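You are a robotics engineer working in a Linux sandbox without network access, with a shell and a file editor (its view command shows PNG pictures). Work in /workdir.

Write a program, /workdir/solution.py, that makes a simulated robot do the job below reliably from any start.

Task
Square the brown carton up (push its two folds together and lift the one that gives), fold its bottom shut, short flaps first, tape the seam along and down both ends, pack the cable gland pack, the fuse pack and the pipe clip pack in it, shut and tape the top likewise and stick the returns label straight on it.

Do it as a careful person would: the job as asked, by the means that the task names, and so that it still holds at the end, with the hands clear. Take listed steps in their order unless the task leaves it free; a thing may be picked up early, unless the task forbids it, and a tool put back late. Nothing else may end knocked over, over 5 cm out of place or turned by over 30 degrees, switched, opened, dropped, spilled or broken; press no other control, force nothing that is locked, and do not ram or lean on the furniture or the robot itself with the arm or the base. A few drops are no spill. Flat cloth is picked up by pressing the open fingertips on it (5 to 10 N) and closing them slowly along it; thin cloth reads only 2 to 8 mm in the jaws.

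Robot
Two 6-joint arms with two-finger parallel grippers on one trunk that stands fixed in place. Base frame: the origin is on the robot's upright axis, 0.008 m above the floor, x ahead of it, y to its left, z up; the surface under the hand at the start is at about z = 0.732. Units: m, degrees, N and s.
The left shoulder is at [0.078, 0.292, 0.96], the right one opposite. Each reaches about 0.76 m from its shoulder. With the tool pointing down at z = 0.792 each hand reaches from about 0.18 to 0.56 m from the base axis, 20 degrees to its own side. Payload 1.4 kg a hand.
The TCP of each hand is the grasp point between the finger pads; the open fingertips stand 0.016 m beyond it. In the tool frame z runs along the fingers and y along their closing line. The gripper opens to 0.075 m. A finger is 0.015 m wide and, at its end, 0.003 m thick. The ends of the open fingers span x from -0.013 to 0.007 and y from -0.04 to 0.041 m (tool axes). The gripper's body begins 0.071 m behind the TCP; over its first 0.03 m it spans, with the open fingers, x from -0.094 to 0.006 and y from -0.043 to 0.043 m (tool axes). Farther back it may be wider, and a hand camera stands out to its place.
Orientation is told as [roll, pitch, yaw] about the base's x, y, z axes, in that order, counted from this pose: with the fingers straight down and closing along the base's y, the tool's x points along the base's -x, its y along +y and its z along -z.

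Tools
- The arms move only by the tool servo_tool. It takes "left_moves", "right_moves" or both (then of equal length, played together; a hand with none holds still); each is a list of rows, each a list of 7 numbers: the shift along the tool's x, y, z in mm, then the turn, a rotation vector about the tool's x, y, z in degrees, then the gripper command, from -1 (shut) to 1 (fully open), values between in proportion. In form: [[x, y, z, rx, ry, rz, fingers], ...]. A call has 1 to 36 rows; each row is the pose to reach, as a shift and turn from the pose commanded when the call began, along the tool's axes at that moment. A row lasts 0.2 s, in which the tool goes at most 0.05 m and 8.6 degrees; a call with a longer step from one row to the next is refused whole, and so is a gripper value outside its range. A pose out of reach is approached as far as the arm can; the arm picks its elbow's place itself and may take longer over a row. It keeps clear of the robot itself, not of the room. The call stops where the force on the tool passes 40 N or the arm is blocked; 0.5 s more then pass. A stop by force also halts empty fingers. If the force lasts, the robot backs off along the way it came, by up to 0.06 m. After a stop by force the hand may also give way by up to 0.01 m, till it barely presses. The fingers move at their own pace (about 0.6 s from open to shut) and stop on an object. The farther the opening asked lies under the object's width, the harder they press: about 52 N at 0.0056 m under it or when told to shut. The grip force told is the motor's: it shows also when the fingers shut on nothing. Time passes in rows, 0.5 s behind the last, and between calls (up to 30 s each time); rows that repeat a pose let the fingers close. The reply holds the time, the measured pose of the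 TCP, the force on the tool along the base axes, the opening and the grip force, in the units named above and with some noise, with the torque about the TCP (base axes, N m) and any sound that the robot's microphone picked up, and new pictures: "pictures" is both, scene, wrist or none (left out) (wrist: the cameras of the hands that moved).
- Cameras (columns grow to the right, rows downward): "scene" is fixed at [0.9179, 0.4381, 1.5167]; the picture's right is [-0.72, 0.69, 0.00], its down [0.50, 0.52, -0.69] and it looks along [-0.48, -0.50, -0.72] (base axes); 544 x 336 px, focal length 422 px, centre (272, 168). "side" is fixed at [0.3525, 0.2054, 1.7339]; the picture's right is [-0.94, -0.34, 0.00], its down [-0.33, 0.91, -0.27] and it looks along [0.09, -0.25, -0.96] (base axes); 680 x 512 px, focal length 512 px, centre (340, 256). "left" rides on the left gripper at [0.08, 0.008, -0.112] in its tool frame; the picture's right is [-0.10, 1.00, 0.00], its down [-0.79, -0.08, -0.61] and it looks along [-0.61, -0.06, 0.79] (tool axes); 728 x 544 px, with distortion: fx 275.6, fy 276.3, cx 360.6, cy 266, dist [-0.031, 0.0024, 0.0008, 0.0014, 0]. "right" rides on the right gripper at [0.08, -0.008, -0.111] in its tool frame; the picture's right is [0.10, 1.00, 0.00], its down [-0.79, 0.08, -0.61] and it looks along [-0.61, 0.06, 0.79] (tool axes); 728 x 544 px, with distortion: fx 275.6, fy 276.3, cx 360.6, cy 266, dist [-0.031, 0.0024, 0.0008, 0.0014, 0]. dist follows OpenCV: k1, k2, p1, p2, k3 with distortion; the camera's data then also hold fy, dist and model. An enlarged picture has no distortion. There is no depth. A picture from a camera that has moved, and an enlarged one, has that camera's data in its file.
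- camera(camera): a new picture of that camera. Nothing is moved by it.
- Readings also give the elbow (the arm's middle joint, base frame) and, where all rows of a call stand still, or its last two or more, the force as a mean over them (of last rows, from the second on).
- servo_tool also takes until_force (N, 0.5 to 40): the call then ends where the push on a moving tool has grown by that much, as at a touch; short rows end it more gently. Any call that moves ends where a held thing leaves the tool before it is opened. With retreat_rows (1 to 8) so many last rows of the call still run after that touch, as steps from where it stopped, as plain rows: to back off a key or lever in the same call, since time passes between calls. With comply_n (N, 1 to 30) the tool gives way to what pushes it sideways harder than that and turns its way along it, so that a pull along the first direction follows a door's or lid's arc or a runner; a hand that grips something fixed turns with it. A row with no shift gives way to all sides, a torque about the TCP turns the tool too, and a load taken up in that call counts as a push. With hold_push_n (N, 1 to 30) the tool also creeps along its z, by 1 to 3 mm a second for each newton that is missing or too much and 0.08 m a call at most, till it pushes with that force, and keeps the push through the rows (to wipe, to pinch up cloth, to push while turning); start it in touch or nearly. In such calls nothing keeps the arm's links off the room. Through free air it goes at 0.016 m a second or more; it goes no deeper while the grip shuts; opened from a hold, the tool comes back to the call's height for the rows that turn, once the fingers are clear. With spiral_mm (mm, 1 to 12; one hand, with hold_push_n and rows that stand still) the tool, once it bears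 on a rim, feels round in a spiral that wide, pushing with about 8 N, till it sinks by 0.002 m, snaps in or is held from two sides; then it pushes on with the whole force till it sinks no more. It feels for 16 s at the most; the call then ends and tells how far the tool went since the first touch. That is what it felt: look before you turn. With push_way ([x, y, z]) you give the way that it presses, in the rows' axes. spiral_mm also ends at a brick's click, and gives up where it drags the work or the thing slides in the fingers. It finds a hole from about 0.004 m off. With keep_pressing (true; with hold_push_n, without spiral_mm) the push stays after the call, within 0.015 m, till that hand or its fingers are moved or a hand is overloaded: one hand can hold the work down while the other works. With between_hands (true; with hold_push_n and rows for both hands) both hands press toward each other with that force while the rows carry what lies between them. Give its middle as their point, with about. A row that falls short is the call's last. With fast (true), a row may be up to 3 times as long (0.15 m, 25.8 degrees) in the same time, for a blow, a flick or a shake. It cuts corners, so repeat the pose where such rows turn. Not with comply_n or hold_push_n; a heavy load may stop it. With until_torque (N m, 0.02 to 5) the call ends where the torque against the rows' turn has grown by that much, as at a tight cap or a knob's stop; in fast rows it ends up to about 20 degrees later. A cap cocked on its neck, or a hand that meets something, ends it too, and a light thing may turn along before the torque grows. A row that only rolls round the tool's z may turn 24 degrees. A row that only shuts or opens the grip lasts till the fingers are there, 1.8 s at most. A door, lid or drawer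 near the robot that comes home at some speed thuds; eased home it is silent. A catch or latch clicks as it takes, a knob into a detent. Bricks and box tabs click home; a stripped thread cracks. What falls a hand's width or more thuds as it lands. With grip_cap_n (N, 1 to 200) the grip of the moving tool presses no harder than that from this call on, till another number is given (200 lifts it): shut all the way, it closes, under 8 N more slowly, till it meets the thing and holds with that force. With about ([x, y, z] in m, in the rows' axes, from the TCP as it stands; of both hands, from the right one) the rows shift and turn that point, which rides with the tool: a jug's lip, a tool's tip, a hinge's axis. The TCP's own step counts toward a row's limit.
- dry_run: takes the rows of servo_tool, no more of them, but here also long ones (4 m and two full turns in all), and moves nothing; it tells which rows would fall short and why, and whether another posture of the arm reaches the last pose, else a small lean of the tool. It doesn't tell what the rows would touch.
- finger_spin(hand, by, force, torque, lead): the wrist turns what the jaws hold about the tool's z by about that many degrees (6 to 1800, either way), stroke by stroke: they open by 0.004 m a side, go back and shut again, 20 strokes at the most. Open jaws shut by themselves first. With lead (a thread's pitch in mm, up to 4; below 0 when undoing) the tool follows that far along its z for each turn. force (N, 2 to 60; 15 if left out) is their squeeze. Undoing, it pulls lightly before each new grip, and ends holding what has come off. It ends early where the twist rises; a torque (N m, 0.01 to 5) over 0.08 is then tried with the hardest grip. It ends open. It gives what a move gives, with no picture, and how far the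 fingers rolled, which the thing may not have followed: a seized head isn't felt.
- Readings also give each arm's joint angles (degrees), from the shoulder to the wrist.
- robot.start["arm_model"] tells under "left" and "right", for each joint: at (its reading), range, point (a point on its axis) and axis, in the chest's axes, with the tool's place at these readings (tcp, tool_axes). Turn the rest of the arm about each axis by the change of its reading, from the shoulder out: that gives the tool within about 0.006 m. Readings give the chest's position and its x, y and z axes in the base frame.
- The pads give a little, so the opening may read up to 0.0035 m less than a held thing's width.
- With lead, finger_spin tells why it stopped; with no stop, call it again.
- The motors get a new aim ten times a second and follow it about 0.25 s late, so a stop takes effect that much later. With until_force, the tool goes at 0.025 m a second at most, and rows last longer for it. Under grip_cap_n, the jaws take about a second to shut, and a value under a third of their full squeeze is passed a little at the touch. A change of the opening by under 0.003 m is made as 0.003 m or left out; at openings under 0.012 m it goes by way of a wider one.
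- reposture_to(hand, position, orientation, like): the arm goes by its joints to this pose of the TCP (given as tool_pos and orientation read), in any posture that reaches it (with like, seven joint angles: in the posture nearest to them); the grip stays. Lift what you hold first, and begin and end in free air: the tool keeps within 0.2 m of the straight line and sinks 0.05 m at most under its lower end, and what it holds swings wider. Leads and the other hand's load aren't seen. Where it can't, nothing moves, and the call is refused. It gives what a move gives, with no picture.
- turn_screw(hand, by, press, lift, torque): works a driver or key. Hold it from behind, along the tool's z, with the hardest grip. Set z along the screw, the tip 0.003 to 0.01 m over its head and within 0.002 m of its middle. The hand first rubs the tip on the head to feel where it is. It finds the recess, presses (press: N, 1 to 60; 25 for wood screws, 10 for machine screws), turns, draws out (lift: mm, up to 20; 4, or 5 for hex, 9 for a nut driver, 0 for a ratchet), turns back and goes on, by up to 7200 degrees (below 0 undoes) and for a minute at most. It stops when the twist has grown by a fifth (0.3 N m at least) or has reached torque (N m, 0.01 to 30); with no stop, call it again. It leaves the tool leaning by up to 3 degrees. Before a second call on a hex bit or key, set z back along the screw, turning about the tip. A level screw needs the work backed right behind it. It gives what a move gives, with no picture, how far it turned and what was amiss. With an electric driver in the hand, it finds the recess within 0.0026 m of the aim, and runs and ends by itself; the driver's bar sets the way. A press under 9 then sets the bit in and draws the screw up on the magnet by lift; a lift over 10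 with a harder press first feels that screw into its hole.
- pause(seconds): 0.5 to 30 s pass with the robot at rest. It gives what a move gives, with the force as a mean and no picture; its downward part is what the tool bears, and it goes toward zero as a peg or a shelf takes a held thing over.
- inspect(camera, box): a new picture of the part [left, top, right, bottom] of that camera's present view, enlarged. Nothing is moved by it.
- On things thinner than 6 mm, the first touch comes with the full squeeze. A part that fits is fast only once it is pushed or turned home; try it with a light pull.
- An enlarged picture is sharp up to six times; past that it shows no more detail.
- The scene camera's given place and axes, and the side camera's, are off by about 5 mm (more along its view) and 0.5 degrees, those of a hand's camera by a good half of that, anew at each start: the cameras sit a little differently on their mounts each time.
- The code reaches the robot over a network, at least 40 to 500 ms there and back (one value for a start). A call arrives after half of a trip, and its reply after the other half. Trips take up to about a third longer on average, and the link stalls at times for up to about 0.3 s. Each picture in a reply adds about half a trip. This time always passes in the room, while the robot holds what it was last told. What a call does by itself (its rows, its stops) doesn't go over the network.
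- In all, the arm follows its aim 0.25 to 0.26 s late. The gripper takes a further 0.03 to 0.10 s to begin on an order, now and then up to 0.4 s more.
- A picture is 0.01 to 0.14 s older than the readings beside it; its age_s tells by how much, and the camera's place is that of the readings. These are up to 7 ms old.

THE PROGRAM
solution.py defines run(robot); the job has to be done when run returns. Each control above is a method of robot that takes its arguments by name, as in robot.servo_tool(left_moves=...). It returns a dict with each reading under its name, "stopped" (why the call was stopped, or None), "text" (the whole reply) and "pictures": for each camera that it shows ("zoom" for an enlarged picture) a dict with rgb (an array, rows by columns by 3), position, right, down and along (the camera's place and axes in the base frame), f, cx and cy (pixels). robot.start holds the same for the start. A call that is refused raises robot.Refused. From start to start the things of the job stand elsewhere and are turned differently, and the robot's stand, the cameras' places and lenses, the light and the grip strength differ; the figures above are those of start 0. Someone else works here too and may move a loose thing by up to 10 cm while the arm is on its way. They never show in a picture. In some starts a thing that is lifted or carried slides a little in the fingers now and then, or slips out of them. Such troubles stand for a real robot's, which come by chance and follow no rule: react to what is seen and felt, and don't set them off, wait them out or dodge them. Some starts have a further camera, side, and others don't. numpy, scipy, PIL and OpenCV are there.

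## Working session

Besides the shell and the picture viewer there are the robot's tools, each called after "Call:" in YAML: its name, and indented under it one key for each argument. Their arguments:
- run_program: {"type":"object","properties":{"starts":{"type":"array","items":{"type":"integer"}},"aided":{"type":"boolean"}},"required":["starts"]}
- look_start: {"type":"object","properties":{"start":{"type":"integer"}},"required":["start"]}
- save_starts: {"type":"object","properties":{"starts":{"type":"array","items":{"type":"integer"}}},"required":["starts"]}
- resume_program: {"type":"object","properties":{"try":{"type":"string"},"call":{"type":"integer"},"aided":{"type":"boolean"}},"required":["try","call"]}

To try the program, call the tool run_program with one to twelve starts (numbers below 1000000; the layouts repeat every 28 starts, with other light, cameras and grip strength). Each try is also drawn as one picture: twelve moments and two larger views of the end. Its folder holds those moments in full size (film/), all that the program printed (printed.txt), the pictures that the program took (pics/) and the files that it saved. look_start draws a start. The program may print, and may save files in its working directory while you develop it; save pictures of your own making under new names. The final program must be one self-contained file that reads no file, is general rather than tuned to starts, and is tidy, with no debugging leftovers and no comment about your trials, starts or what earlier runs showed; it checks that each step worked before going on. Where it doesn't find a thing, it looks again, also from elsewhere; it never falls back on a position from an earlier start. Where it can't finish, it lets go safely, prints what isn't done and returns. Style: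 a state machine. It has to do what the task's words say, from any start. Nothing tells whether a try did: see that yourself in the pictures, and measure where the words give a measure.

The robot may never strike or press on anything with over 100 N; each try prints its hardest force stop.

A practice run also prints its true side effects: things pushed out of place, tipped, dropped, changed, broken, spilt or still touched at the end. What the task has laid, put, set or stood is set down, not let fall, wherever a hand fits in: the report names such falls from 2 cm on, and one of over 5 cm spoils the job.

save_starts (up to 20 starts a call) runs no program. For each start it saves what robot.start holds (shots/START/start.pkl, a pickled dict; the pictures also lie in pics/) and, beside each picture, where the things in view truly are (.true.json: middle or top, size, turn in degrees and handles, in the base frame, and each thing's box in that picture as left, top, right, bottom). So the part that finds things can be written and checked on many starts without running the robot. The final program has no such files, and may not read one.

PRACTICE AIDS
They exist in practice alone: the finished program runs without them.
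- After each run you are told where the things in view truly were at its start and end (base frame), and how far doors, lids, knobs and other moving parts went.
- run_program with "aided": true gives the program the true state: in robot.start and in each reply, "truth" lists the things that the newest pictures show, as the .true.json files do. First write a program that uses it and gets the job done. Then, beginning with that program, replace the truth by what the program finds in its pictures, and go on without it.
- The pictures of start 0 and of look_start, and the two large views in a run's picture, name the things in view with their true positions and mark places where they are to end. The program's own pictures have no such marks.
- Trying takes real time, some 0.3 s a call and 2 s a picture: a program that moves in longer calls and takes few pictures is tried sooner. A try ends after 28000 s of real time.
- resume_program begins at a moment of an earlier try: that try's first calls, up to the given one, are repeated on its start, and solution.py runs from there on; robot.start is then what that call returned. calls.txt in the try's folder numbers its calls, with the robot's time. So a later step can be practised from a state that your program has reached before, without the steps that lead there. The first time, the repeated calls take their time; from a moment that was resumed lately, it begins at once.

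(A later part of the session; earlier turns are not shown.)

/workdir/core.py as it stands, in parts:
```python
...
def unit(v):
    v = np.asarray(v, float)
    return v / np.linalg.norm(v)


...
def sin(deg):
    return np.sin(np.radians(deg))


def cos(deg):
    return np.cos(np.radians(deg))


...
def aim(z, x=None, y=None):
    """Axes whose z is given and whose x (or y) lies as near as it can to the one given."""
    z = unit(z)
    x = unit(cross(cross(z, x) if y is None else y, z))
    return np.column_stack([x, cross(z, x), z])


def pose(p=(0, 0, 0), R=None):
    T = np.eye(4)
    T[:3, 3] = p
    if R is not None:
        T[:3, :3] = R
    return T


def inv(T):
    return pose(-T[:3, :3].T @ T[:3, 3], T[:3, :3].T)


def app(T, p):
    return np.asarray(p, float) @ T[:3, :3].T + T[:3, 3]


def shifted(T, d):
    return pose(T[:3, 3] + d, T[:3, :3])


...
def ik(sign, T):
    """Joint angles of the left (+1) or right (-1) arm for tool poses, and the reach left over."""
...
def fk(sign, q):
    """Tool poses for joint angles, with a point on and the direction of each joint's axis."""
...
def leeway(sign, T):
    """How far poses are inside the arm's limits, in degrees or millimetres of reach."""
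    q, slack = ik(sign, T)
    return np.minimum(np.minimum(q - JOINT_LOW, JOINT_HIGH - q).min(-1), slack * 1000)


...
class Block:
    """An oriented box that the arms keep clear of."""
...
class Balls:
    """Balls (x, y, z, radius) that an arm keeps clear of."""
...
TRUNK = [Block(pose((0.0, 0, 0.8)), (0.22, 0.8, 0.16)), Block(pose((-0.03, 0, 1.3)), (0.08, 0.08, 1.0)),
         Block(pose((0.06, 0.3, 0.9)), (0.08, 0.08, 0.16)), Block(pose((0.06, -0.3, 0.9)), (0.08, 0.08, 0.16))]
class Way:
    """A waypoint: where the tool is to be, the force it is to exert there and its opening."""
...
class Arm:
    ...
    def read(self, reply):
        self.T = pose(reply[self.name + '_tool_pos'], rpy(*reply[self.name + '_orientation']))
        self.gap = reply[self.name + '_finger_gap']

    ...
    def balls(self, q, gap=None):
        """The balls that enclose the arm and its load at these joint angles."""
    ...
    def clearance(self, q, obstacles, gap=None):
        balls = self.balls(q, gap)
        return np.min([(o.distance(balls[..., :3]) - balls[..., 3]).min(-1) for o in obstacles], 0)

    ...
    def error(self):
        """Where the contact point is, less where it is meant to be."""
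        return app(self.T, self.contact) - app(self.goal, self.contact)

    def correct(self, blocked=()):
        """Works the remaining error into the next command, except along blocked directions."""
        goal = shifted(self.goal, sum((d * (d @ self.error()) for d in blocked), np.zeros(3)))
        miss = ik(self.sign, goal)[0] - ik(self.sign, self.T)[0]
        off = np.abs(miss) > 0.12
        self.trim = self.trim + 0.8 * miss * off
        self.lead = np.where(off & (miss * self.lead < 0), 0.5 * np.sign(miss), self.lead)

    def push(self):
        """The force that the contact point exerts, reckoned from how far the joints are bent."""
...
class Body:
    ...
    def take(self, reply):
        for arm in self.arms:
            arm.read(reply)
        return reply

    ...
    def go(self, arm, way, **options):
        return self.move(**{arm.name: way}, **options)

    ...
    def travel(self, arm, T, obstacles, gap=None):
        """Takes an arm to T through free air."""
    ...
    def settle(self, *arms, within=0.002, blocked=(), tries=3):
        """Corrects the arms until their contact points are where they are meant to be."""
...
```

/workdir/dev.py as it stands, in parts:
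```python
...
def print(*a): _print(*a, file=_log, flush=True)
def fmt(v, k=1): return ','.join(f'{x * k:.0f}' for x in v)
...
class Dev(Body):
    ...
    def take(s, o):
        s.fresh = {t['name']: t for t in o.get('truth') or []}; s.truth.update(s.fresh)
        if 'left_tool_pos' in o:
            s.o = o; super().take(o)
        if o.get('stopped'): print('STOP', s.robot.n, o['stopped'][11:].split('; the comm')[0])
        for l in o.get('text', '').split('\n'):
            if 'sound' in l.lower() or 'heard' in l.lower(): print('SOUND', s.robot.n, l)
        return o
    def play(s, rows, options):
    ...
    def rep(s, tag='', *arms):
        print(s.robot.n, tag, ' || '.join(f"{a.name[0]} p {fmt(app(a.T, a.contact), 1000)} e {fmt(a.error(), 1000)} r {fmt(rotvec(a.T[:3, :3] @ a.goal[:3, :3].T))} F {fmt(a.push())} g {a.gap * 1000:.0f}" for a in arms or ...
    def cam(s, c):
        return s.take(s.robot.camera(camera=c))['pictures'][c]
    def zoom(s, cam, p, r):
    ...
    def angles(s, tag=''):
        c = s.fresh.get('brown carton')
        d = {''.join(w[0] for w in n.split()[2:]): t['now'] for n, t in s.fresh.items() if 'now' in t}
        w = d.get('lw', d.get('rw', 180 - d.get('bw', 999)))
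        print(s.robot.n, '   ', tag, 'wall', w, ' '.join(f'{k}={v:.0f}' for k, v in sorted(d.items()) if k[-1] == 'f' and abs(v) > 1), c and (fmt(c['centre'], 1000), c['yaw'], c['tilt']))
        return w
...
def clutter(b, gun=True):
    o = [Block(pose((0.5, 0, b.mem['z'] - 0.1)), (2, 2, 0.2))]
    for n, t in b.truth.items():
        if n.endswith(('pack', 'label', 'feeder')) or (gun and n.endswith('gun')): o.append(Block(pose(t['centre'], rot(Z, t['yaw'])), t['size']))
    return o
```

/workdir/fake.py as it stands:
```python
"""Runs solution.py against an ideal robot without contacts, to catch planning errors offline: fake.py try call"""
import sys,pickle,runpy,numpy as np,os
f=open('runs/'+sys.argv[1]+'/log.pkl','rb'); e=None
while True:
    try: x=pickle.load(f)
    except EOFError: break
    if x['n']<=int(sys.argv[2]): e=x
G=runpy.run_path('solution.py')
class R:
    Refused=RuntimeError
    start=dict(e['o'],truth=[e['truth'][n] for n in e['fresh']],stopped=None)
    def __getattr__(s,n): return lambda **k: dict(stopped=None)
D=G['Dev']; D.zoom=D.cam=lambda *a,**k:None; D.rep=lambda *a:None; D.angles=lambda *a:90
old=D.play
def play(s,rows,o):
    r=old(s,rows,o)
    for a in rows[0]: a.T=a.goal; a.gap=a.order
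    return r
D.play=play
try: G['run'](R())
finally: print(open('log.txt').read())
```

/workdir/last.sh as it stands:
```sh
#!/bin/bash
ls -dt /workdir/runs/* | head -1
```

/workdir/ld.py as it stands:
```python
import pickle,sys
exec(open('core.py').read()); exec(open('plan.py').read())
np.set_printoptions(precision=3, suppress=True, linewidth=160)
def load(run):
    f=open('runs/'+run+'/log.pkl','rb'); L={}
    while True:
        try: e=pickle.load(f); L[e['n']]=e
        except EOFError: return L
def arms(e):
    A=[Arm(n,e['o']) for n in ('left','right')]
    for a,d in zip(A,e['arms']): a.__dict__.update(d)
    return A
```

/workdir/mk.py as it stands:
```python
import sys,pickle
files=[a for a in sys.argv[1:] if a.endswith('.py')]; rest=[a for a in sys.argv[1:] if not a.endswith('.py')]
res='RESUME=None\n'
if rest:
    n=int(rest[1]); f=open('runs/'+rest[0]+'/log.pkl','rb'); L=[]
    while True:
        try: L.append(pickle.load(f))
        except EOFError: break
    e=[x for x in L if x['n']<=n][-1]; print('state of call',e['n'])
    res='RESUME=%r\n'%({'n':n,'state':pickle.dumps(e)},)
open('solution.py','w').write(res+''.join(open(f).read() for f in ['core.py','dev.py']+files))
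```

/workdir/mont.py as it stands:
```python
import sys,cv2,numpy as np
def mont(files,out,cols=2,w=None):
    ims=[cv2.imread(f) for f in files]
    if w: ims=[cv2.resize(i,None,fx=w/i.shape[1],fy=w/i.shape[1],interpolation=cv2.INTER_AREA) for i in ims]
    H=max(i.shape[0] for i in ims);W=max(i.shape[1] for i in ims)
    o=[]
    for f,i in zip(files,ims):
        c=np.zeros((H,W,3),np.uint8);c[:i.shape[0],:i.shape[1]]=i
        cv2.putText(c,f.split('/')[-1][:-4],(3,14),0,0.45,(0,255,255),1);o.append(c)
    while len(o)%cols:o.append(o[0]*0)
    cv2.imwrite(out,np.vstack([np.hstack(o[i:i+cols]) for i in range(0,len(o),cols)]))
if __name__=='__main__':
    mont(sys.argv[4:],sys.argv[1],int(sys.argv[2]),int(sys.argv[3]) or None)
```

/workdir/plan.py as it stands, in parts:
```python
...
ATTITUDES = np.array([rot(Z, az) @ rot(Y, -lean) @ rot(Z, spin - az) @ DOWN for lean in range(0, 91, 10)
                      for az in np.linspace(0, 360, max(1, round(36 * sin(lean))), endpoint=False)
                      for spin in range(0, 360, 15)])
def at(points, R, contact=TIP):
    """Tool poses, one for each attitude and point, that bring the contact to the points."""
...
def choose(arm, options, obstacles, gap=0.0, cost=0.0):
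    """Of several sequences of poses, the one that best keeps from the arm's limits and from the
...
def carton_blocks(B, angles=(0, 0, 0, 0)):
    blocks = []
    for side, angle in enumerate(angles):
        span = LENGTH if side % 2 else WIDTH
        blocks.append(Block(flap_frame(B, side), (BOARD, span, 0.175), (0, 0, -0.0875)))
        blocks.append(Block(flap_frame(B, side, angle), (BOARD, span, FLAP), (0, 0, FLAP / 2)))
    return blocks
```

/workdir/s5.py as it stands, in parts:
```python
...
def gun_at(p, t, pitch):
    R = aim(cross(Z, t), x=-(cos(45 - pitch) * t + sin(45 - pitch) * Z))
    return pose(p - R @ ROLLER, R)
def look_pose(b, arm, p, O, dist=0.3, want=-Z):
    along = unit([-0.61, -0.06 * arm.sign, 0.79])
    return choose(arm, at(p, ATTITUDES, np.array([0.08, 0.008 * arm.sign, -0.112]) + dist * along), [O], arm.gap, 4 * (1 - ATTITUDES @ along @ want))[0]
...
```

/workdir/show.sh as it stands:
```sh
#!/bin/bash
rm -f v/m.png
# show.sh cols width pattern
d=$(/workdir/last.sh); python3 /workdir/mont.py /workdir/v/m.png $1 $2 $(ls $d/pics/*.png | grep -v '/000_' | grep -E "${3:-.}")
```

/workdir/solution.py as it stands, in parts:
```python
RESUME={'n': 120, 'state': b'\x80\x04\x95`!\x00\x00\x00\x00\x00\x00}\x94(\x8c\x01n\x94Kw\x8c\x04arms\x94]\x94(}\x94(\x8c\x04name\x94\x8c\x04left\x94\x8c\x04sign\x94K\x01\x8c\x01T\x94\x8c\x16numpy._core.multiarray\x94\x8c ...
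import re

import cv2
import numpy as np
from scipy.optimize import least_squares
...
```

View /workdir/v/m.png

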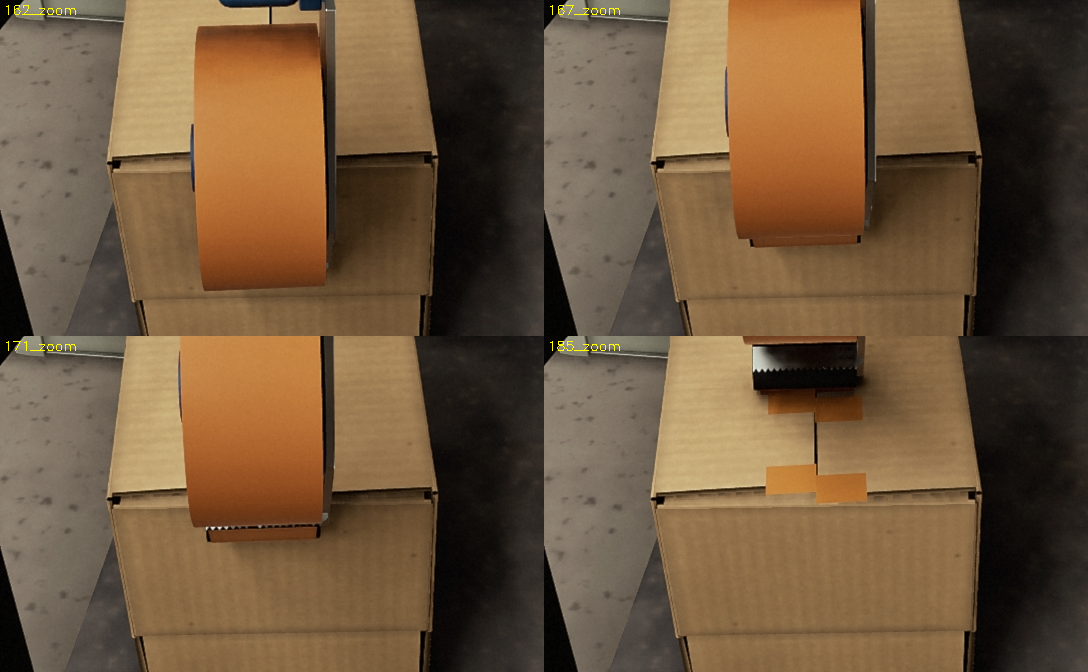

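```bash
cd /workdir && cat > s6.py <<'E'
class Taper:
    def __init__(s, b, B):
        s.b, s.B, s.R, s.t = b, B, b.right, -B[:3, 0]
    def W(s, x, z, pitch, f=(0, 0)):
        return Way(gun_at(app(s.B, [x, 0, z]), s.t, pitch) @ s.b.mem['H'], f[0] * s.B[:3, 0] + f[1] * Z)
    def say(s, tag):
        R, B = s.R, s.B; h = re.findall('heard: (.*)', s.b.o['text'])
        print(s.b.robot.n, tag, fmt(app(inv(B), app(R.T, R.contact)), 1000), 'e', fmt(B[:3, :3].T @ R.error(), 1000), 'F', *(B[:3, :3].T @ R.push()).round(1), *h)
        return h
    def step(s, x, z, pitch, f=(0, 0), blocked=(), tag='', speed=0.03):
        if blocked is not None: s.R.correct(blocked)
        assert s.b.go(s.R, s.W(x, z, pitch, f), speed=speed)
        return s.say(tag)
    def shot(s, x=0.1, r=0.08): s.b.zoom('scene', app(s.B, [x, 0, 0.03]), r); s.b.angles()
E
sed -i "/for l in o.get('text'/,+1d" dev.py && sed -i "s/^        return o$/        h = re.findall('heard: (.*)', o.get('text', ''))\n        if h and h != ['rip']: print('SOUND', s.robot.n, h)\n        return o/" dev.py
cat > e9.py <<'E'
def run(robot):
    b = Dev(robot); L, R = b.arms; B = b.mem['B']; T = Taper(b, B); t = T.t
    p = -35; r = 0.012; fn = 3; stuck = False
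    for z in np.arange(-0.002, 0.046, 0.006):
        if not stuck: fn += 1
        stuck |= bool(T.step(0.124, z, p, (-fn, 0), [t], fn))
    T.step(0.124, 0.05, p, (-1, 0), [t])
    for x, z, p in ((0.125, 0.06, -30), (0.125, 0.068, -25), (0.122, 0.072, -20), (0.115, 0.072, -18), (0.108, 0.068, -18)): T.step(x, z, p, tag='corner')
    T.shot()
    for x in np.arange(0.104, 0.03, -0.01): T.step(x, 0.064, p, (0, -6), [Z])
    T.shot()
E
python3 mk.py plan.py s2.py s5.py s6.py e9.py 048_start22 126 && python3 fake.py 048_start22 126 | grep -c .
```

```text
state of call 126
22
```

Call:
resume_program:
  try: "048_start22"
  call: 126
  aided: true

```text
start 22: the program ran to its end; ended at 420 s after 25 calls; force stops 0; side effects: pk carton back bottom is still touched; pk gun is still touched; picture: runs/049_start22/film.png
truly, at the start (base frame, m): brown carton middle [0.388, 0.018, 0.744], turned -83.0 degrees; cable gland pack middle [0.334, 0.222, 0.762], turned -67.0 degrees; brown carton inside top [0.344, 0.013, 0.821], turned -83.0 degrees; fuse pack middle [0.437, 0.199, 0.752], turned -172.0 degrees; pipe clip pack middle [0.287, 0.366, 0.761], turned -46.0 degrees; returns label middle [0.553, 0.252, 0.817], turned -97.0 degrees; brown carton front bottom flap middle [0.3, 0.008, 0.744], turned to 0.0 degrees (shut 90.0, open 0.0); brown carton left bottom flap middle [0.299, 0.043, 0.751], turned to 0.0 degrees (shut 90.0, open 0.0); brown carton back bottom flap middle [0.318, -0.141, 0.753], turned to 0.0 degrees (shut 90.0, open 0.0); brown carton right bottom flap middle [0.326, -0.176, 0.747], turned to -0.0 degrees (shut 90.0, open 0.0); brown carton left wall middle [0.384, 0.053, 0.751], turned to 2.0 degrees (shut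 90.0, open 0.0); brown carton back wall middle [0.406, -0.13, 0.753], turned to 178.0 degrees (shut 90.0, open 0.0); brown carton right wall middle [0.411, -0.166, 0.747], turned to 2.0 degrees (shut 90.0, open 0.0); brown carton front top flap middle [0.476, 0.029, 0.744], turned to 0.0 degrees (shut 90.0, open 0.0); brown carton left top flap middle [0.468, 0.064, 0.751], turned to 0.0 degrees (shut 90.0, open 0.0); brown carton back top flap middle [0.494, -0.12, 0.753], turned to 0.0 degrees (shut 90.0, open 0.0)
truly, at the end (base frame, m): brown carton middle [0.319, -0.118, 0.869], turned -70.0 degrees; cable gland pack middle [0.334, 0.222, 0.762], turned -67.0 degrees; brown carton inside top [0.391, -0.091, 0.913], turned -70.0 degrees; fuse pack middle [0.437, 0.199, 0.752], turned -172.0 degrees; pipe clip pack middle [0.287, 0.366, 0.761], turned -46.0 degrees; returns label middle [0.553, 0.252, 0.817], turned -97.0 degrees; brown carton left bottom flap middle [0.365, -0.026, 0.915], turned to 90.0 degrees (shut 90.0, open 0.0); blue tape gun middle [0.398, -0.11, 1.081], turned -72.0 degrees; brown carton back bottom flap middle [0.429, -0.084, 0.919], turned to 90.3 degrees (shut 90.0, open 0.0); brown carton left wall middle [0.353, 0.01, 0.869], turned to 87.4 degrees (shut 90.0, open 0.0); brown carton front bottom flap middle [0.354, -0.105, 0.92], turned to 89.8 degrees (shut 90.0, open 0.0); brown carton back wall middle [0.465, -0.071, 0.869], turned to 92.6 degrees (shut 90.0, open 0.0); brown carton right bottom flap middle [0.419, -0.163, 0.916], turned to 90.0 degrees (shut 90.0, open 0.0); brown carton left top flap middle [0.353, 0.01, 0.784], turned to -0.0 degrees (shut 90.0, open 0.0); brown carton back top flap middle [0.465, -0.071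, 0.78], turned to 0.6 degrees (shut 90.0, open 0.0); brown carton right wall middle [0.431, -0.199, 0.869], turned to 87.4 degrees (shut 90.0, open 0.0)
truly, parts that move: brown carton front bottom flap turns from 90 (shut) to 0 (open) degrees: 0 at the start, 0 to 89.8 on the way, 89.8 at the end; brown carton left bottom flap turns from 90 (shut) to 0 (open) degrees: 0 at the start, 0 to 90 on the way, 90 at the end; brown carton back bottom flap turns from 90 (shut) to 0 (open) degrees: 0 at the start, 0 to 90.3 on the way, 90.3 at the end; brown carton right bottom flap turns from 90 (shut) to 0 (open) degrees: -0 at the start, -0 to 90 on the way, 90 at the end; brown carton left wall turns from 90 (shut) to 0 (open) degrees: 2 at the start, 2 to 87.4 on the way, 87.4 at the end; brown carton back wall turns from 90 (shut) to 0 (open) degrees: 178 at the start, 92.6 to 178 on the way, 92.6 at the end; brown carton right wall turns from 90 (shut) to 0 (open) degrees: 2 at the start, 2 to 87.4 on the way, 87.4 at the end; brown carton front top flap turns from 90 (shut) to 0 (open) degrees: 0 at the start, 0 to 0 on the way, 0 at the end
```

```bash
cd /workdir && cat $(./last.sh)/log.txt | cut -c1-250; ./show.sh 2 544 zoom
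```

```text
127 4 122,-2,-3 e -2,-2,-1 F -4.0 -1.9 2.3
128 5 122,-4,2 e -2,-4,-2 F -4.9 -1.9 2.9 rip
129 5 122,-3,6 e -2,-3,-4 F -4.9 -1.7 2.5
130 5 122,-2,16 e -2,-2,-0 F -4.9 -1.0 1.7 rip
131 5 122,-1,22 e -2,-1,0 F -4.9 -0.9 1.5
132 5 122,1,27 e -2,1,-1 F -5.1 -1.6 2.2
133 5 122,-0,34 e -2,-0,-0 F -5.0 -1.4 1.9 rip
134 5 122,0,40 e -2,0,-0 F -5.0 -0.8 1.2
135  122,3,54 e -2,3,4 F -1.1 -1.2 1.4
136 corner 127,1,59 e 2,1,-1 F -0.4 -2.6 3.3
137 corner 125,-2,68 e 0,-2,0 F -0.3 -1.5 1.9
138 corner 121,2,74 e -1,2,2 F -0.1 -0.7 1.3
139 corner 116,-1,71 e 1,-1,-1 F 0.8 1.4 -1.5
140 corner 108,2,68 e -0,2,-0 F 0.3 0.4 -0.9
142      wall 87.4 bbf=90 fbf=89 lbf=90 rbf=90 ('319,-118,869', -70.0, 90)
143  104,-5,59 e -0,-5,-5 F 0.5 1.2 -6.8 rip
144  103,-5,59 e 9,-5,-5 F -0.5 0.4 -5.6
145  99,-6,59 e 15,-6,-5 F -2.5 -1.6 -3.5
146  69,1,59 e -5,1,-5 F -1.0 -0.1 -5.7 rip
147  61,1,59 e -3,1,-5 F -1.1 -1.0 -4.7 rip
148  54,-0,59 e -0,-0,-5 F -0.6 -0.0 -6.2
149  46,0,59 e 2,0,-5 F -1.3 -1.3 -4.5
150  35,-1,59 e 1,-1,-5 F -1.4 -1.8 -4.0 rip
151      wall 87.4 bbf=90 fbf=90 lbf=90 rbf=90 ('319,-118,869', -70.0, 90)
```

View /workdir/v/m.png

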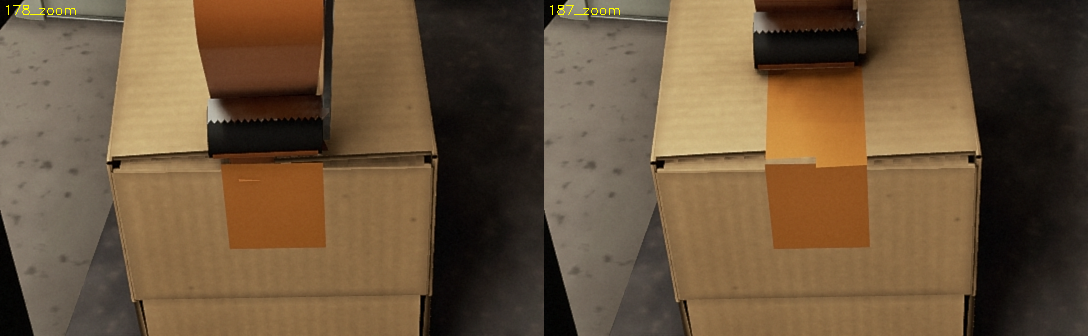

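```bash
cd /workdir
cat > e9.py <<'E'
def run(robot):
    b = Dev(robot); L, R = b.arms; B = b.mem['B']; T = Taper(b, B); t = T.t
    b.go(L, [Way(L.goal), shifted(L.goal, 0.012 * Z + 0.004 * t), shifted(L.goal, 0.015 * Z + 0.1 * t)], speed=0.05); b.angles('released')
    O = clutter(b, False) + carton_blocks(B, (90,) * 4)
    b.travel(L, pose([0.5, 0.28, 1.0], aim([0.1, -0.85, 0.1], x=[-0.5, 0, -1])), O)
    for x in np.arange(0.02, -0.106, -0.0125): T.step(x, 0.06, -18, (-1, -6), [Z])
    T.step(-0.105, 0.07, -18); b.take(b.robot.pause(seconds=10)); T.shot(-0.05, 0.12)
    for x in (-0.12, -0.14, -0.16, -0.175): T.step(x, 0.07, -18); b.angles()
    b.zoom('left', app(B, [-0.14, 0, 0.05]), 0.1)
    for p in range(-25, -91, -8):
        if 'snap' in ''.join(T.step(-0.175, 0.07, p, tag=p)): break
    b.zoom('left', app(B, [-0.14, 0, 0.05]), 0.1); T.shot(-0.05, 0.12)
E
python3 mk.py plan.py s2.py s5.py s6.py e9.py 049_start22 151 && python3 fake.py 049_start22 151 | grep  '!!'
```

```text
state of call 150
!! reach 153 left [-19.  80.  30. 190.  14. 179.]
```

```bash
cd /workdir && python3 - <<'E'
s=open('e9.py').read()
s=s.replace("pose([0.5, 0.28, 1.0], aim([0.1, -0.85, 0.1], x=[-0.5, 0, -1]))","look_pose(b, L, app(B, [-0.14, 0, 0.05]), O + [Block(B, (0.4, 0.3, 0.4), (-0.1, -0.11, 0.2))], 0.33, unit(B[:3, :3] @ [0.75, -0.6, -0.1]))")
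open('e9.py','w').write(s)
E
python3 mk.py plan.py s2.py s5.py s6.py e9.py 049_start22 151 && python3 fake.py 049_start22 151 | grep  '!!\|choose'
```

```text
state of call 150
choose left free 20 room 0.87 z [ 0.42 -0.84 -0.34] x [ 0.48  0.52 -0.7 ]
```

Call:
resume_program:
  try: "049_start22"
  call: 151
  aided: true

```text
start 22: the program ran to its end; ended at 478 s after 35 calls; force stops 0; side effects: pk gun is still touched; picture: runs/050_start22/film.png
truly, at the start (base frame, m): brown carton middle [0.388, 0.018, 0.744], turned -83.0 degrees; cable gland pack middle [0.334, 0.222, 0.762], turned -67.0 degrees; brown carton inside top [0.344, 0.013, 0.821], turned -83.0 degrees; fuse pack middle [0.437, 0.199, 0.752], turned -172.0 degrees; pipe clip pack middle [0.287, 0.366, 0.761], turned -46.0 degrees; returns label middle [0.553, 0.252, 0.817], turned -97.0 degrees; brown carton front bottom flap middle [0.3, 0.008, 0.744], turned to 0.0 degrees (shut 90.0, open 0.0); brown carton left bottom flap middle [0.299, 0.043, 0.751], turned to 0.0 degrees (shut 90.0, open 0.0); brown carton back bottom flap middle [0.318, -0.141, 0.753], turned to 0.0 degrees (shut 90.0, open 0.0); brown carton right bottom flap middle [0.326, -0.176, 0.747], turned to -0.0 degrees (shut 90.0, open 0.0); brown carton left wall middle [0.384, 0.053, 0.751], turned to 2.0 degrees (shut 90.0, open 0.0); brown carton back wall middle [0.406, -0.13, 0.753], turned to 178.0 degrees (shut 90.0, open 0.0); brown carton right wall middle [0.411, -0.166, 0.747], turned to 2.0 degrees (shut 90.0, open 0.0); brown carton front top flap middle [0.476, 0.029, 0.744], turned to 0.0 degrees (shut 90.0, open 0.0); brown carton left top flap middle [0.468, 0.064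, 0.751], turned to 0.0 degrees (shut 90.0, open 0.0); brown carton back top flap middle [0.494, -0.12, 0.753], turned to 0.0 degrees (shut 90.0, open 0.0)
truly, at the end (base frame, m): brown carton middle [0.319, -0.118, 0.869], turned -70.0 degrees; cable gland pack middle [0.334, 0.222, 0.762], turned -67.0 degrees; brown carton inside top [0.391, -0.091, 0.913], turned -70.0 degrees; fuse pack middle [0.437, 0.199, 0.752], turned -172.0 degrees; pipe clip pack middle [0.287, 0.366, 0.761], turned -46.0 degrees; returns label middle [0.553, 0.252, 0.817], turned -97.0 degrees; blue tape gun middle [0.38, -0.052, 1.008], turned 109.0 degrees; brown carton back bottom flap middle [0.429, -0.084, 0.919], turned to 90.3 degrees (shut 90.0, open 0.0); brown carton front bottom flap middle [0.354, -0.105, 0.92], turned to 89.9 degrees (shut 90.0, open 0.0); brown carton left bottom flap middle [0.365, -0.026, 0.916], turned to 90.0 degrees (shut 90.0, open 0.0); brown carton right bottom flap middle [0.419, -0.163, 0.916], turned to 90.0 degrees (shut 90.0, open 0.0); brown carton back wall middle [0.465, -0.071, 0.869], turned to 92.6 degrees (shut 90.0, open 0.0); brown carton left wall middle [0.353, 0.01, 0.869], turned to 87.4 degrees (shut 90.0, open 0.0); brown carton right wall middle [0.431, -0.199, 0.869], turned to 87.4 degrees (shut 90.0, open 0.0); brown carton left top flap middle [0.353, 0.01, 0.784], turned to -0.0 degrees (shut 90.0, open 0.0); label feeder middle [0.579, 0.249, 0.78], turned -97.0 degrees
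truly, parts that move: brown carton front bottom flap turns from 90 (shut) to 0 (open) degrees: 0 at the start, 0 to 89.9 on the way, 89.9 at the end; brown carton left bottom flap turns from 90 (shut) to 0 (open) degrees: 0 at the start, 0 to 90 on the way, 90 at the end; brown carton back bottom flap turns from 90 (shut) to 0 (open) degrees: 0 at the start, 0 to 90.3 on the way, 90.3 at the end; brown carton right bottom flap turns from 90 (shut) to 0 (open) degrees: -0 at the start, -0 to 90 on the way, 90 at the end; brown carton left wall turns from 90 (shut) to 0 (open) degrees: 2 at the start, 2 to 87.4 on the way, 87.4 at the end; brown carton back wall turns from 90 (shut) to 0 (open) degrees: 178 at the start, 92.6 to 178 on the way, 92.6 at the end; brown carton right wall turns from 90 (shut) to 0 (open) degrees: 2 at the start, 2 to 87.4 on the way, 87.4 at the end; brown carton front top flap turns from 90 (shut) to 0 (open) degrees: 0 at the start, 0 to 1.2 on the way, 1.2 at the end
```

```bash
cd /workdir && cat $(./last.sh)/log.txt | cut -c1-250; ./show.sh 2 544 zoom
```

```text
152     released wall 87.4 bbf=90 fbf=90 ftf=1 lbf=90 rbf=90 ('319,-118,869', -70.0, 90)
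choose left free 20 room 0.87 z [ 0.42 -0.84 -0.34] x [ 0.48  0.52 -0.7 ]
154  8,7,59 e -12,7,-1 F -1.0 0.4 -6.1 rip
155  1,3,59 e -6,3,-1 F -0.9 -1.0 -5.4 rip
156  -5,0,59 e -0,0,-1 F -1.0 -1.1 -5.2
157  -15,-3,59 e 2,-3,-1 F -0.8 -0.2 -5.9 rip
158  -27,-2,58 e 3,-2,-2 F -1.0 -0.4 -6.3
159  -47,3,58 e -5,3,-2 F -1.0 -1.0 -5.7 rip
160  -59,2,59 e -4,2,-1 F -0.8 -1.0 -5.6 rip
161  -68,-0,59 e -1,-0,-1 F -0.7 -0.6 -5.7 rip
162  -78,-1,59 e 2,-1,-1 F -0.9 -0.6 -5.9
163  -91,-1,59 e 2,-1,-1 F -1.0 -0.3 -5.9 rip
164  -109,1,59 e -4,1,-1 F -0.6 -0.2 -6.7 rip
165  -102,-0,70 e 3,-0,0 F 0.2 -0.1 -0.1
168      wall 87.4 bbf=90 fbf=90 lbf=90 rbf=90 ('319,-118,869', -70.0, 90)
169  -118,0,70 e 2,0,0 F 0.0 -0.6 -0.1
169      wall 87.4 bbf=90 fbf=90 lbf=90 rbf=90 ('319,-118,869', -70.0, 90)
170  -141,-1,70 e -1,-1,-0 F 0.2 -0.1 0.1
170      wall 87.4 bbf=90 fbf=90 lbf=90 rbf=90 ('319,-118,869', -70.0, 90)
171  -159,1,69 e 1,1,-1 F -0.0 -0.9 0.1
171      wall 87.4 bbf=90 fbf=90 lbf=90 rbf=90 ('319,-118,869', -70.0, 90)
172  -174,0,70 e 1,0,0 F 0.1 -0.7 -0.3
172      wall 87.4 bbf=90 fbf=90 lbf=90 rbf=90 ('319,-118,869', -70.0, 90)
175 -25 -181,2,71 e -6,2,1 F 0.1 0.4 -1.1
176 -33 -178,-0,69 e -3,-0,-1 F 0.0 0.4 -0.6
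177 -41 -178,1,72 e -3,1,2 F -0.2 1.0 -1.8
178 -49 -177,-0,71 e -2,-0,1 F -0.2 0.5 -1.0
179 -57 -177,1,71 e -2,1,1 F 0.4 -0.7 0.9
180 -65 -176,-1,71 e -1,-1,1 F 0.3 -0.3 0.6
181 -73 -177,1,71 e -2,1,1 F 2.1 -2.0 2.6
182 -81 -175,-0,72 e -0,-0,2 F 2.5 -2.1 2.5
183 -89 -178,3,79 e -3,3,9 F 1.3 -1.0 0.6
186      wall 87.4 bbf=90 fbf=90 lbf=90 rbf=90 ('319,-118,869', -70.0, 90)
```

View /workdir/v/m.png

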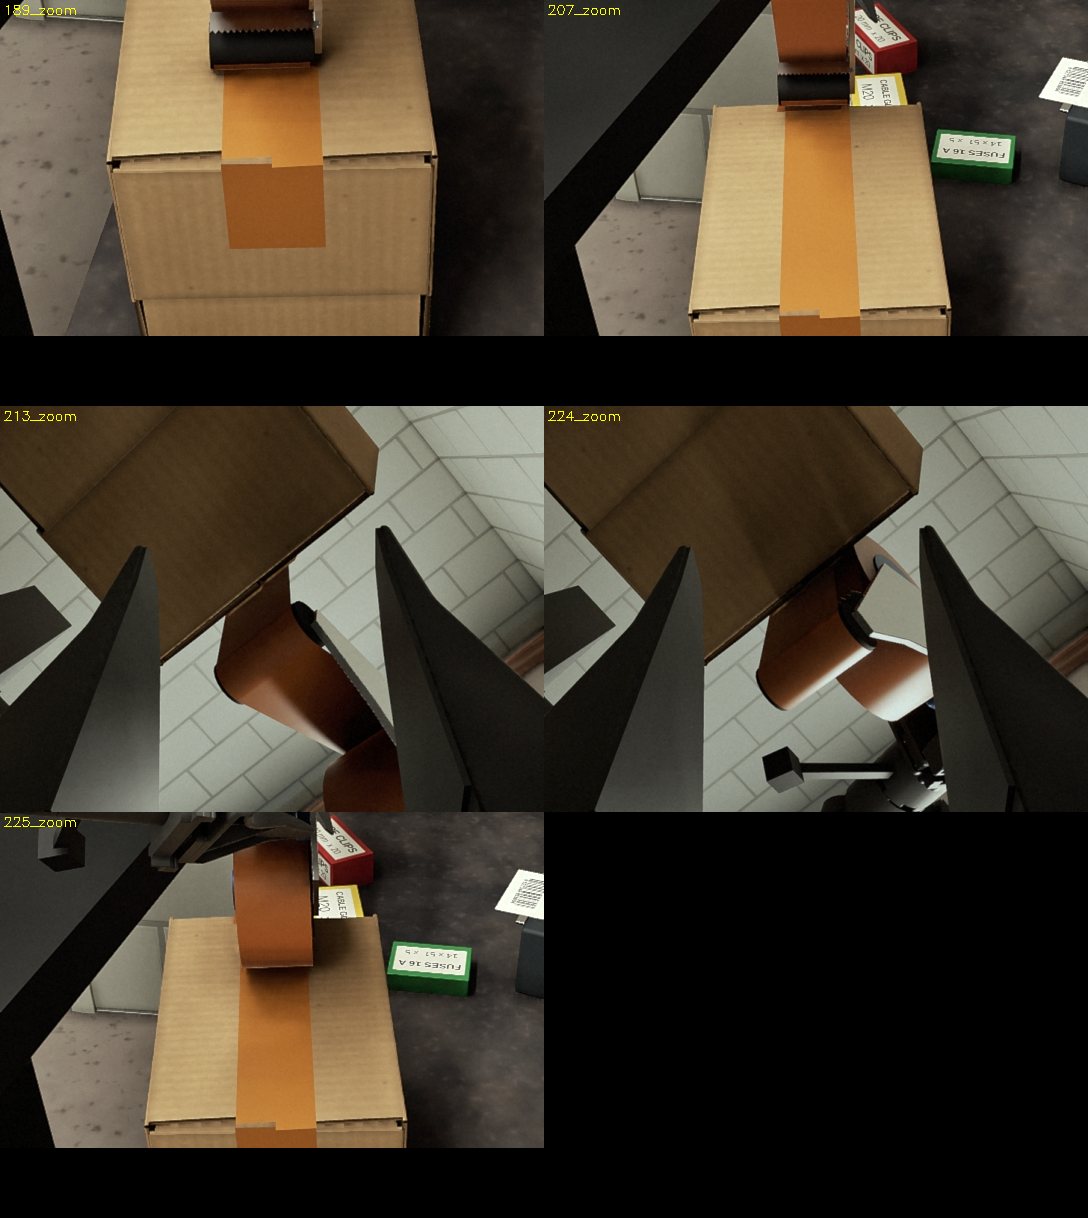

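```bash
cd /workdir
cat > e9.py <<'E'
def run(robot):
    b = Dev(robot); L, R = b.arms; B = b.mem['B']; T = Taper(b, B); t = T.t
    O = clutter(b, False) + carton_blocks(B, (90,) * 4)
    sweep = [Balls(R.balls(ik(-1, T.W(*w).T)[0])) for w in ((-0.105, 0.07, -18), (-0.135, 0.06, 0), (-0.126, 0.0, 3), (-0.135, 0.0, -30))]
    print([leeway(-1, T.W(*w).T) for w in ((-0.126, 0.0, 3), (-0.135, 0.0, -30))], R.clearance(ik(-1, T.W(-0.126, 0, 3).T)[0], TRUNK))
    P = choose(L, at([app(B, [-0.085, 0.06, 0.046 + u]) for u in (0.03, 0)], ATTITUDES), [O + sweep] * 2, 0)
    b.travel(L, P[0], O, 0); b.settle(L); b.go(L, [P[1], Way(P[1], -12 * Z)], speed=0.04, rest=2); b.rep('', L); b.angles()
    for x, z, p in ((-0.12, 0.068, -10), (-0.13, 0.06, -3), (-0.13, 0.045, 3)): T.step(x, z, p)
    T.step(-0.126, 0.044, 3, (2, 0), [t])
    for z in np.arange(0.044, -0.002, -0.009): T.step(-0.126, z, 3, (5.5, 0), [t])
    b.angles()
    for p in range(-2, -36, -4):
        x = -0.114 - max(0.012, 0.026 * sin(45 - p) - 0.012 * cos(45 - p))
        if 'snap' in ''.join(T.step(x, z, p, (5.5, 0), [t], tag=p)): break
    T.step(x, z, p, (0, 0), [t]); T.step(x - 0.03, z, -15); b.angles()
    b.cam('left')
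E
python3 mk.py plan.py s2.py s5.py s6.py e9.py 050_start22 168 && python3 fake.py 050_start22 168 | head -3
```

```text
state of call 165
[np.float64(19.68268372760167), np.float64(41.0467977340754)] 0.06555365220217385
choose left free 31 room -0.42 z [-0.04 -0.86 -0.5 ] x [-0.69 -0.34  0.64]
Traceback (most recent call last):
  File "/workdir/fake.py", line 20, in <module>
    try: G['run'](R())
         ~~~~~~~~^^^^^
  File "solution.py", line 671, in run
    P = choose(L, at([app(B, [-0.085, 0.06, 0.046 + u]) for u in (0.03, 0)], ATTITUDES), [O + sweep] * 2, 0)
  File "solution.py", line 529, in choose
    raise Setback('the %s arm has no room' % arm.name)
<run_path>.Setback: the left arm has no room
```

```bash
cd /workdir && python3 - <<'E'
exec(open('ld.py').read()); exec(open('s5.py').read())
e=load('050_start22')[165]; L,R=arms(e); B=e['mem']['B']; H=e['mem']['H']
for p0 in (3,-5):
  sweep=[Balls(R.balls(ik(-1,gun_at(app(B,[x,0,z]),-B[:3,0],p)@H)[0])) for x,z,p in ((-0.105, 0.07, -18), (-0.13, 0.06, p0-3), (-0.126, 0.0, p0), (-0.135, 0.0, -30))]
  O=carton_blocks(B,(90,)*4)+sweep
  for x in (-0.1,-0.07,-0.04,0):
    try: choose(L, at([app(B, [x, 0.065, 0.055])], ATTITUDES), [O], 0)
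    except Setback: pass
E
```

```text
choose left free 30 room -0.09 z [-0.04 -0.86 -0.5 ] x [-0.69 -0.34  0.64]
choose left free 31 room -0.38 z [-0.04 -0.86 -0.5 ] x [-0.85 -0.23  0.47]
choose left free 35 room -0.62 z [-0.04 -0.86 -0.5 ] x [-0.52  0.45 -0.73]
choose left free 38 room -0.94 z [-0.04 -0.86 -0.5 ] x [ 0.23  0.48 -0.85]
choose left free 30 room 0.54 z [-0.04 -0.86 -0.5 ] x [-0.48 -0.42  0.77]
choose left free 31 room -0.04 z [-0.04 -0.86 -0.5 ] x [-0.69 -0.34  0.64]
choose left free 32 room -0.39 z [-0.04 -0.86 -0.5 ] x [-0.69 -0.34  0.64]
choose left free 31 room -0.78 z [ 0.13 -0.98 -0.17] x [-0.99 -0.11 -0.13]
```

```bash
cd /workdir && python3 - <<'E'
s=open('e9.py').read()
s=s.replace("(-0.135, 0.06, 0), (-0.126, 0.0, 3)","(-0.13, 0.06, -8), (-0.126, 0.0, -3)").replace("[-0.085, 0.06, 0.046 + u]) for u in (0.03, 0)","[-0.096, 0.063, 0.047 + u]) for u in (0.015, 0)")
s=s.replace("(-0.12, 0.068, -10), (-0.13, 0.06, -3), (-0.13, 0.045, 3)","(-0.12, 0.068, -12), (-0.13, 0.06, -8), (-0.13, 0.045, -3)").replace(", 3, (",", -3, (").replace("range(-2, -36, -4)","range(-6, -36, -4)")
s=s.replace("carton_blocks(B, ","carton_blocks(B @ pose([0.004, -0.002, -0.008]), ")
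open('e9.py','w').write(s)
E
python3 mk.py plan.py s2.py s5.py s6.py e9.py 050_start22 168 && python3 fake.py 050_start22 168 | head -3
```

```text
state of call 165
[np.float64(19.68268372760167), np.float64(41.0467977340754)] 0.06555365220217385
choose left free 30 room 0.40 z [-0.04 -0.86 -0.5 ] x [-0.48 -0.42  0.77]
171  -120,0,68 e 0,0,0 F 0.1 -0.6 0.6
```

Call:
resume_program:
  try: "050_start22"
  call: 168
  aided: true

```text
start 22: the program ran to its end; ended at 484 s after 21 calls; force stops 0; side effects: pk carton left bottom is still touched; pk gun is still touched; picture: runs/051_start22/film.png
truly, at the start (base frame, m): brown carton middle [0.388, 0.018, 0.744], turned -83.0 degrees; cable gland pack middle [0.334, 0.222, 0.762], turned -67.0 degrees; brown carton inside top [0.344, 0.013, 0.821], turned -83.0 degrees; fuse pack middle [0.437, 0.199, 0.752], turned -172.0 degrees; pipe clip pack middle [0.287, 0.366, 0.761], turned -46.0 degrees; returns label middle [0.553, 0.252, 0.817], turned -97.0 degrees; brown carton front bottom flap middle [0.3, 0.008, 0.744], turned to 0.0 degrees (shut 90.0, open 0.0); brown carton left bottom flap middle [0.299, 0.043, 0.751], turned to 0.0 degrees (shut 90.0, open 0.0); brown carton back bottom flap middle [0.318, -0.141, 0.753], turned to 0.0 degrees (shut 90.0, open 0.0); brown carton right bottom flap middle [0.326, -0.176, 0.747], turned to -0.0 degrees (shut 90.0, open 0.0); brown carton left wall middle [0.384, 0.053, 0.751], turned to 2.0 degrees (shut 90.0, open 0.0); brown carton back wall middle [0.406, -0.13, 0.753], turned to 178.0 degrees (shut 90.0, open 0.0); brown carton right wall middle [0.411, -0.166, 0.747], turned to 2.0 degrees (shut 90.0, open 0.0); brown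 carton front top flap middle [0.476, 0.029, 0.744], turned to 0.0 degrees (shut 90.0, open 0.0); brown carton left top flap middle [0.468, 0.064, 0.751], turned to 0.0 degrees (shut 90.0, open 0.0); brown carton back top flap middle [0.494, -0.12, 0.753], turned to 0.0 degrees (shut 90.0, open 0.0)
truly, at the end (base frame, m): brown carton middle [0.322, -0.117, 0.869], turned -69.0 degrees; cable gland pack middle [0.334, 0.222, 0.762], turned -67.0 degrees; brown carton inside top [0.394, -0.09, 0.913], turned -69.0 degrees; fuse pack middle [0.437, 0.199, 0.752], turned -172.0 degrees; pipe clip pack middle [0.287, 0.366, 0.761], turned -46.0 degrees; returns label middle [0.553, 0.252, 0.817], turned -97.0 degrees; blue tape gun middle [0.377, 0.059, 1.152], turned -105.0 degrees; brown carton left bottom flap middle [0.368, -0.025, 0.915], turned to 90.0 degrees (shut 90.0, open 0.0); brown carton left wall middle [0.356, 0.011, 0.869], turned to 87.4 degrees (shut 90.0, open 0.0); brown carton back bottom flap middle [0.433, -0.083, 0.919], turned to 90.2 degrees (shut 90.0, open 0.0); brown carton back wall middle [0.468, -0.07, 0.869], turned to 92.6 degrees (shut 90.0, open 0.0); brown carton front bottom flap middle [0.358, -0.104, 0.919], turned to 90.3 degrees (shut 90.0, open 0.0); brown carton left top flap middle [0.356, 0.011, 0.784], turned to -0.0 degrees (shut 90.0, open 0.0); brown carton back top flap middle [0.467, -0.07, 0.78], turned to 2.8 degrees (shut 90.0, open 0.0); brown carton right bottom flap middle [0.423, -0.162, 0.916], turned to 90.0 degrees (shut 90.0, open 0.0); brown carton front top flap middle [0.323, -0.117, 0.78], turned to 1.1 degrees (shut 90.0, open 0.0)
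truly, parts that move: brown carton front bottom flap turns from 90 (shut) to 0 (open) degrees: 0 at the start, 0 to 90.3 on the way, 90.3 at the end; brown carton left bottom flap turns from 90 (shut) to 0 (open) degrees: 0 at the start, 0 to 90.1 on the way, 90 at the end; brown carton back bottom flap turns from 90 (shut) to 0 (open) degrees: 0 at the start, 0 to 90.3 on the way, 90.2 at the end; brown carton right bottom flap turns from 90 (shut) to 0 (open) degrees: -0 at the start, -0 to 90.1 on the way, 90 at the end; brown carton left wall turns from 90 (shut) to 0 (open) degrees: 2 at the start, 2 to 87.4 on the way, 87.4 at the end; brown carton back wall turns from 90 (shut) to 0 (open) degrees: 178 at the start, 92.6 to 178 on the way, 92.6 at the end; brown carton right wall turns from 90 (shut) to 0 (open) degrees: 2 at the start, 2 to 87.4 on the way, 87.4 at the end; brown carton front top flap turns from 90 (shut) to 0 (open) degrees: 0 at the start, 0 to 1.2 on the way, 1.1 at the end
```

```bash
cd /workdir && cat $(./last.sh)/log.txt | cut -c1-250; ./show.sh 1 600 left
```

```text
[np.float64(19.68268372760167), np.float64(41.0467977340754)] 0.06555365220217385
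choose left free 30 room 0.40 z [-0.04 -0.86 -0.5 ] x [-0.48 -0.42  0.77]
170  l p 416,23,918 e -1,1,-6 r 1,0,0 F 0,-1,-12 g 0
170      wall 87.4 bbf=90 fbf=90 ftf=1 lbf=90 rbf=90 ('319,-118,869', -70.0, 90)
171  -116,-1,68 e 4,-1,0 F -0.7 -2.2 3.0
172  -116,-0,68 e 14,-0,8 F -4.2 -10.3 13.9
173  -116,-0,68 e 14,-0,23 F -8.6 -18.2 30.0
174  -116,-0,68 e 10,-0,24 F -9.1 -21.5 41.4
175  -116,-0,68 e 10,-0,24 F -8.8 -26.6 54.5
!! reach 176 right [ 85.  91.  14. 214. 179. 147.]
176  -116,-0,68 e 10,-0,33 F -11.2 -28.9 64.3
!! reach 177 right [ 86.  96.  14. 210. 177. 144.]
177  -116,-0,68 e 10,-0,42 F -3.5 -100.0 -133.5
!! reach 178 right [ 88. 102.  14. 206. 174. 141.]
178  -116,-0,68 e 10,-0,51 F -6.2 -102.5 -128.0
!! reach 179 right [ 90. 109.  14. 201. 170. 137.]
179  -116,-1,68 e 10,-1,60 F -8.6 -103.3 -123.2
!! reach 180 right [ 91. 104.  36. 184. 167. 135.]
180  -116,-1,68 e 10,-1,69 F -11.0 -98.7 -119.6
180      wall 87.4 bbf=90 fbf=90 ftf=1 lbf=90 rbf=90 ('319,-118,869', -70.0, 90)
!! reach 181 right [ 91.  96.  54. 172. 169. 136.]
181 -6 -117,-1,68 e 10,-1,69 F -11.0 -91.4 -121.0
!! reach 182 right [ 89.  90.  68. 163. 171. 139.]
182 -10 -117,-1,68 e 12,-1,69 F -8.8 -80.8 -127.3
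!! reach 183 right [ 86.  81.  83. 154. 176. 144.]
183 -14 -105,17,59 e 25,17,60 F -22.5 -67.3 -131.3
!! reach 184 right [ 86.  79.  92. 149. 178. 147.]
184 -18 -111,36,61 e 21,36,62 F -4.9 -40.2 76.5
!! reach 185 right [ 87.  78.  97. 151. 180. 153.]
185 -22 -122,42,59 e 11,42,60 F -0.1 -46.5 69.5
SOUND 186 ['snap']
186 -26 -134,25,33 e 1,25,34 F 5.2 -33.6 62.9 snap
187  -191,2,16 e -56,2,17 F 11.8 -30.6 58.2
!! reach 188 right [ 89.  47. 123. -20. 179. -12.]
188  -186,28,139 e -21,28,140 F 5.2 10.0 11.0
188      wall 87.4 bbf=90 btf=3 fbf=90 ftf=1 lbf=90 rbf=90 ('322,-117,869', -69.0, 90)
```

View /workdir/v/m.png

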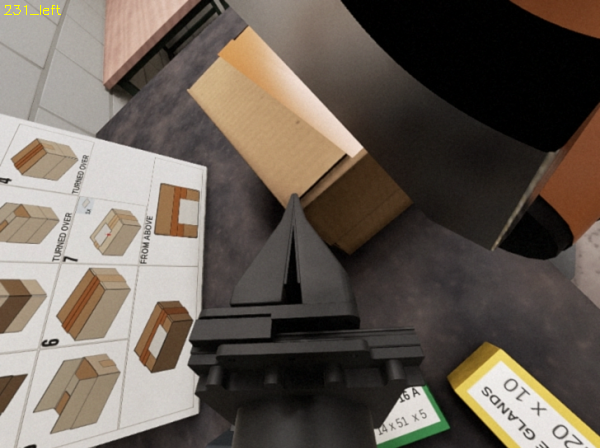

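```bash
cd /workdir && python3 - <<'E'
exec(open('ld.py').read())
D=load('051_start22')
print([l for l in D[172]['o']['text'].split('\n') if not l.startswith(('left_','right_','chest'))], [k for k in D[172]['o'] if not k.startswith(('left_','right_'))])
for n in (170,171,183,184,185,186,187):
    L,R=arms(D[n]); R.load=R.load[:0]
    a,b=L.balls(ik(1,L.T)[0]),R.balls(ik(-1,R.T)[0]); d=cdist(a[:,:3],b[:,:3])-a[:,3:]-b[:,3]
    i,j=np.unravel_index(d.argmin(),d.shape); print(n,d.min().round(3),i,j,len(a),a[i],b[j],R.clearance(ik(-1,R.T)[0],TRUNK).round(3), ik(-1,R.T)[0].round())
print(fk(1,ik(1,L.T)[0])[1])
E
```

```text
['clock: 464.9', 'right hand out of reach, approached as far as the arm can: row 1 (row 1: the arm would meet the other arm; short by 0.009 m and 1.0 degrees)', "right joints allow a turn about the tool's z of: [120.0, 0.0]"] ['stopped', 'text', 'clock', 'right hand out of reach, approached as far as the arm can', "right joints allow a turn about the tool's z of", 'chest position', 'chest axes']
170 0.057 37 0 48 [0.381 0.104 1.055 0.017] [0.353 0.073 1.122 0.005] 0.101 [ 69.  11.  84.  27. 144.  -2.]
171 0.037 45 28 48 [0.283 0.241 1.197 0.04 ] [0.268 0.148 1.193 0.018] 0.088 [ 72.  17.  78.  29. 148.  -4.]
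183 0.044 37 0 48 [0.382 0.104 1.055 0.017] [0.362 0.078 1.112 0.005] 0.102 [ 68.  11.  89.  18. 145.  -5.]
184 0.052 37 0 48 [0.382 0.104 1.055 0.017] [0.375 0.068 1.12  0.005] 0.115 [ 65.   6.  95.  10. 140.  -5.]
185 0.055 37 0 48 [0.382 0.105 1.055 0.017] [0.376 0.067 1.121 0.005] 0.12 [ 64.   4.  99.   6. 137.  -3.]
186 0.033 37 0 48 [0.382 0.105 1.055 0.017] [0.372 0.07  1.095 0.005] 0.125 [ 63.   4. 100.   9. 130.   1.]
187 0.032 37 0 48 [0.382 0.105 1.055 0.017] [0.337 0.09  1.08  0.005] 0.104 [ 68.   3. 105.   5. 135.  10.]
[[0.06  0.3   0.96 ]
 [0.079 0.295 0.96 ]
 [0.217 0.259 1.182]
 [0.423 0.206 1.047]
 [0.447 0.2   0.977]
 [0.447 0.2   0.977]]
```

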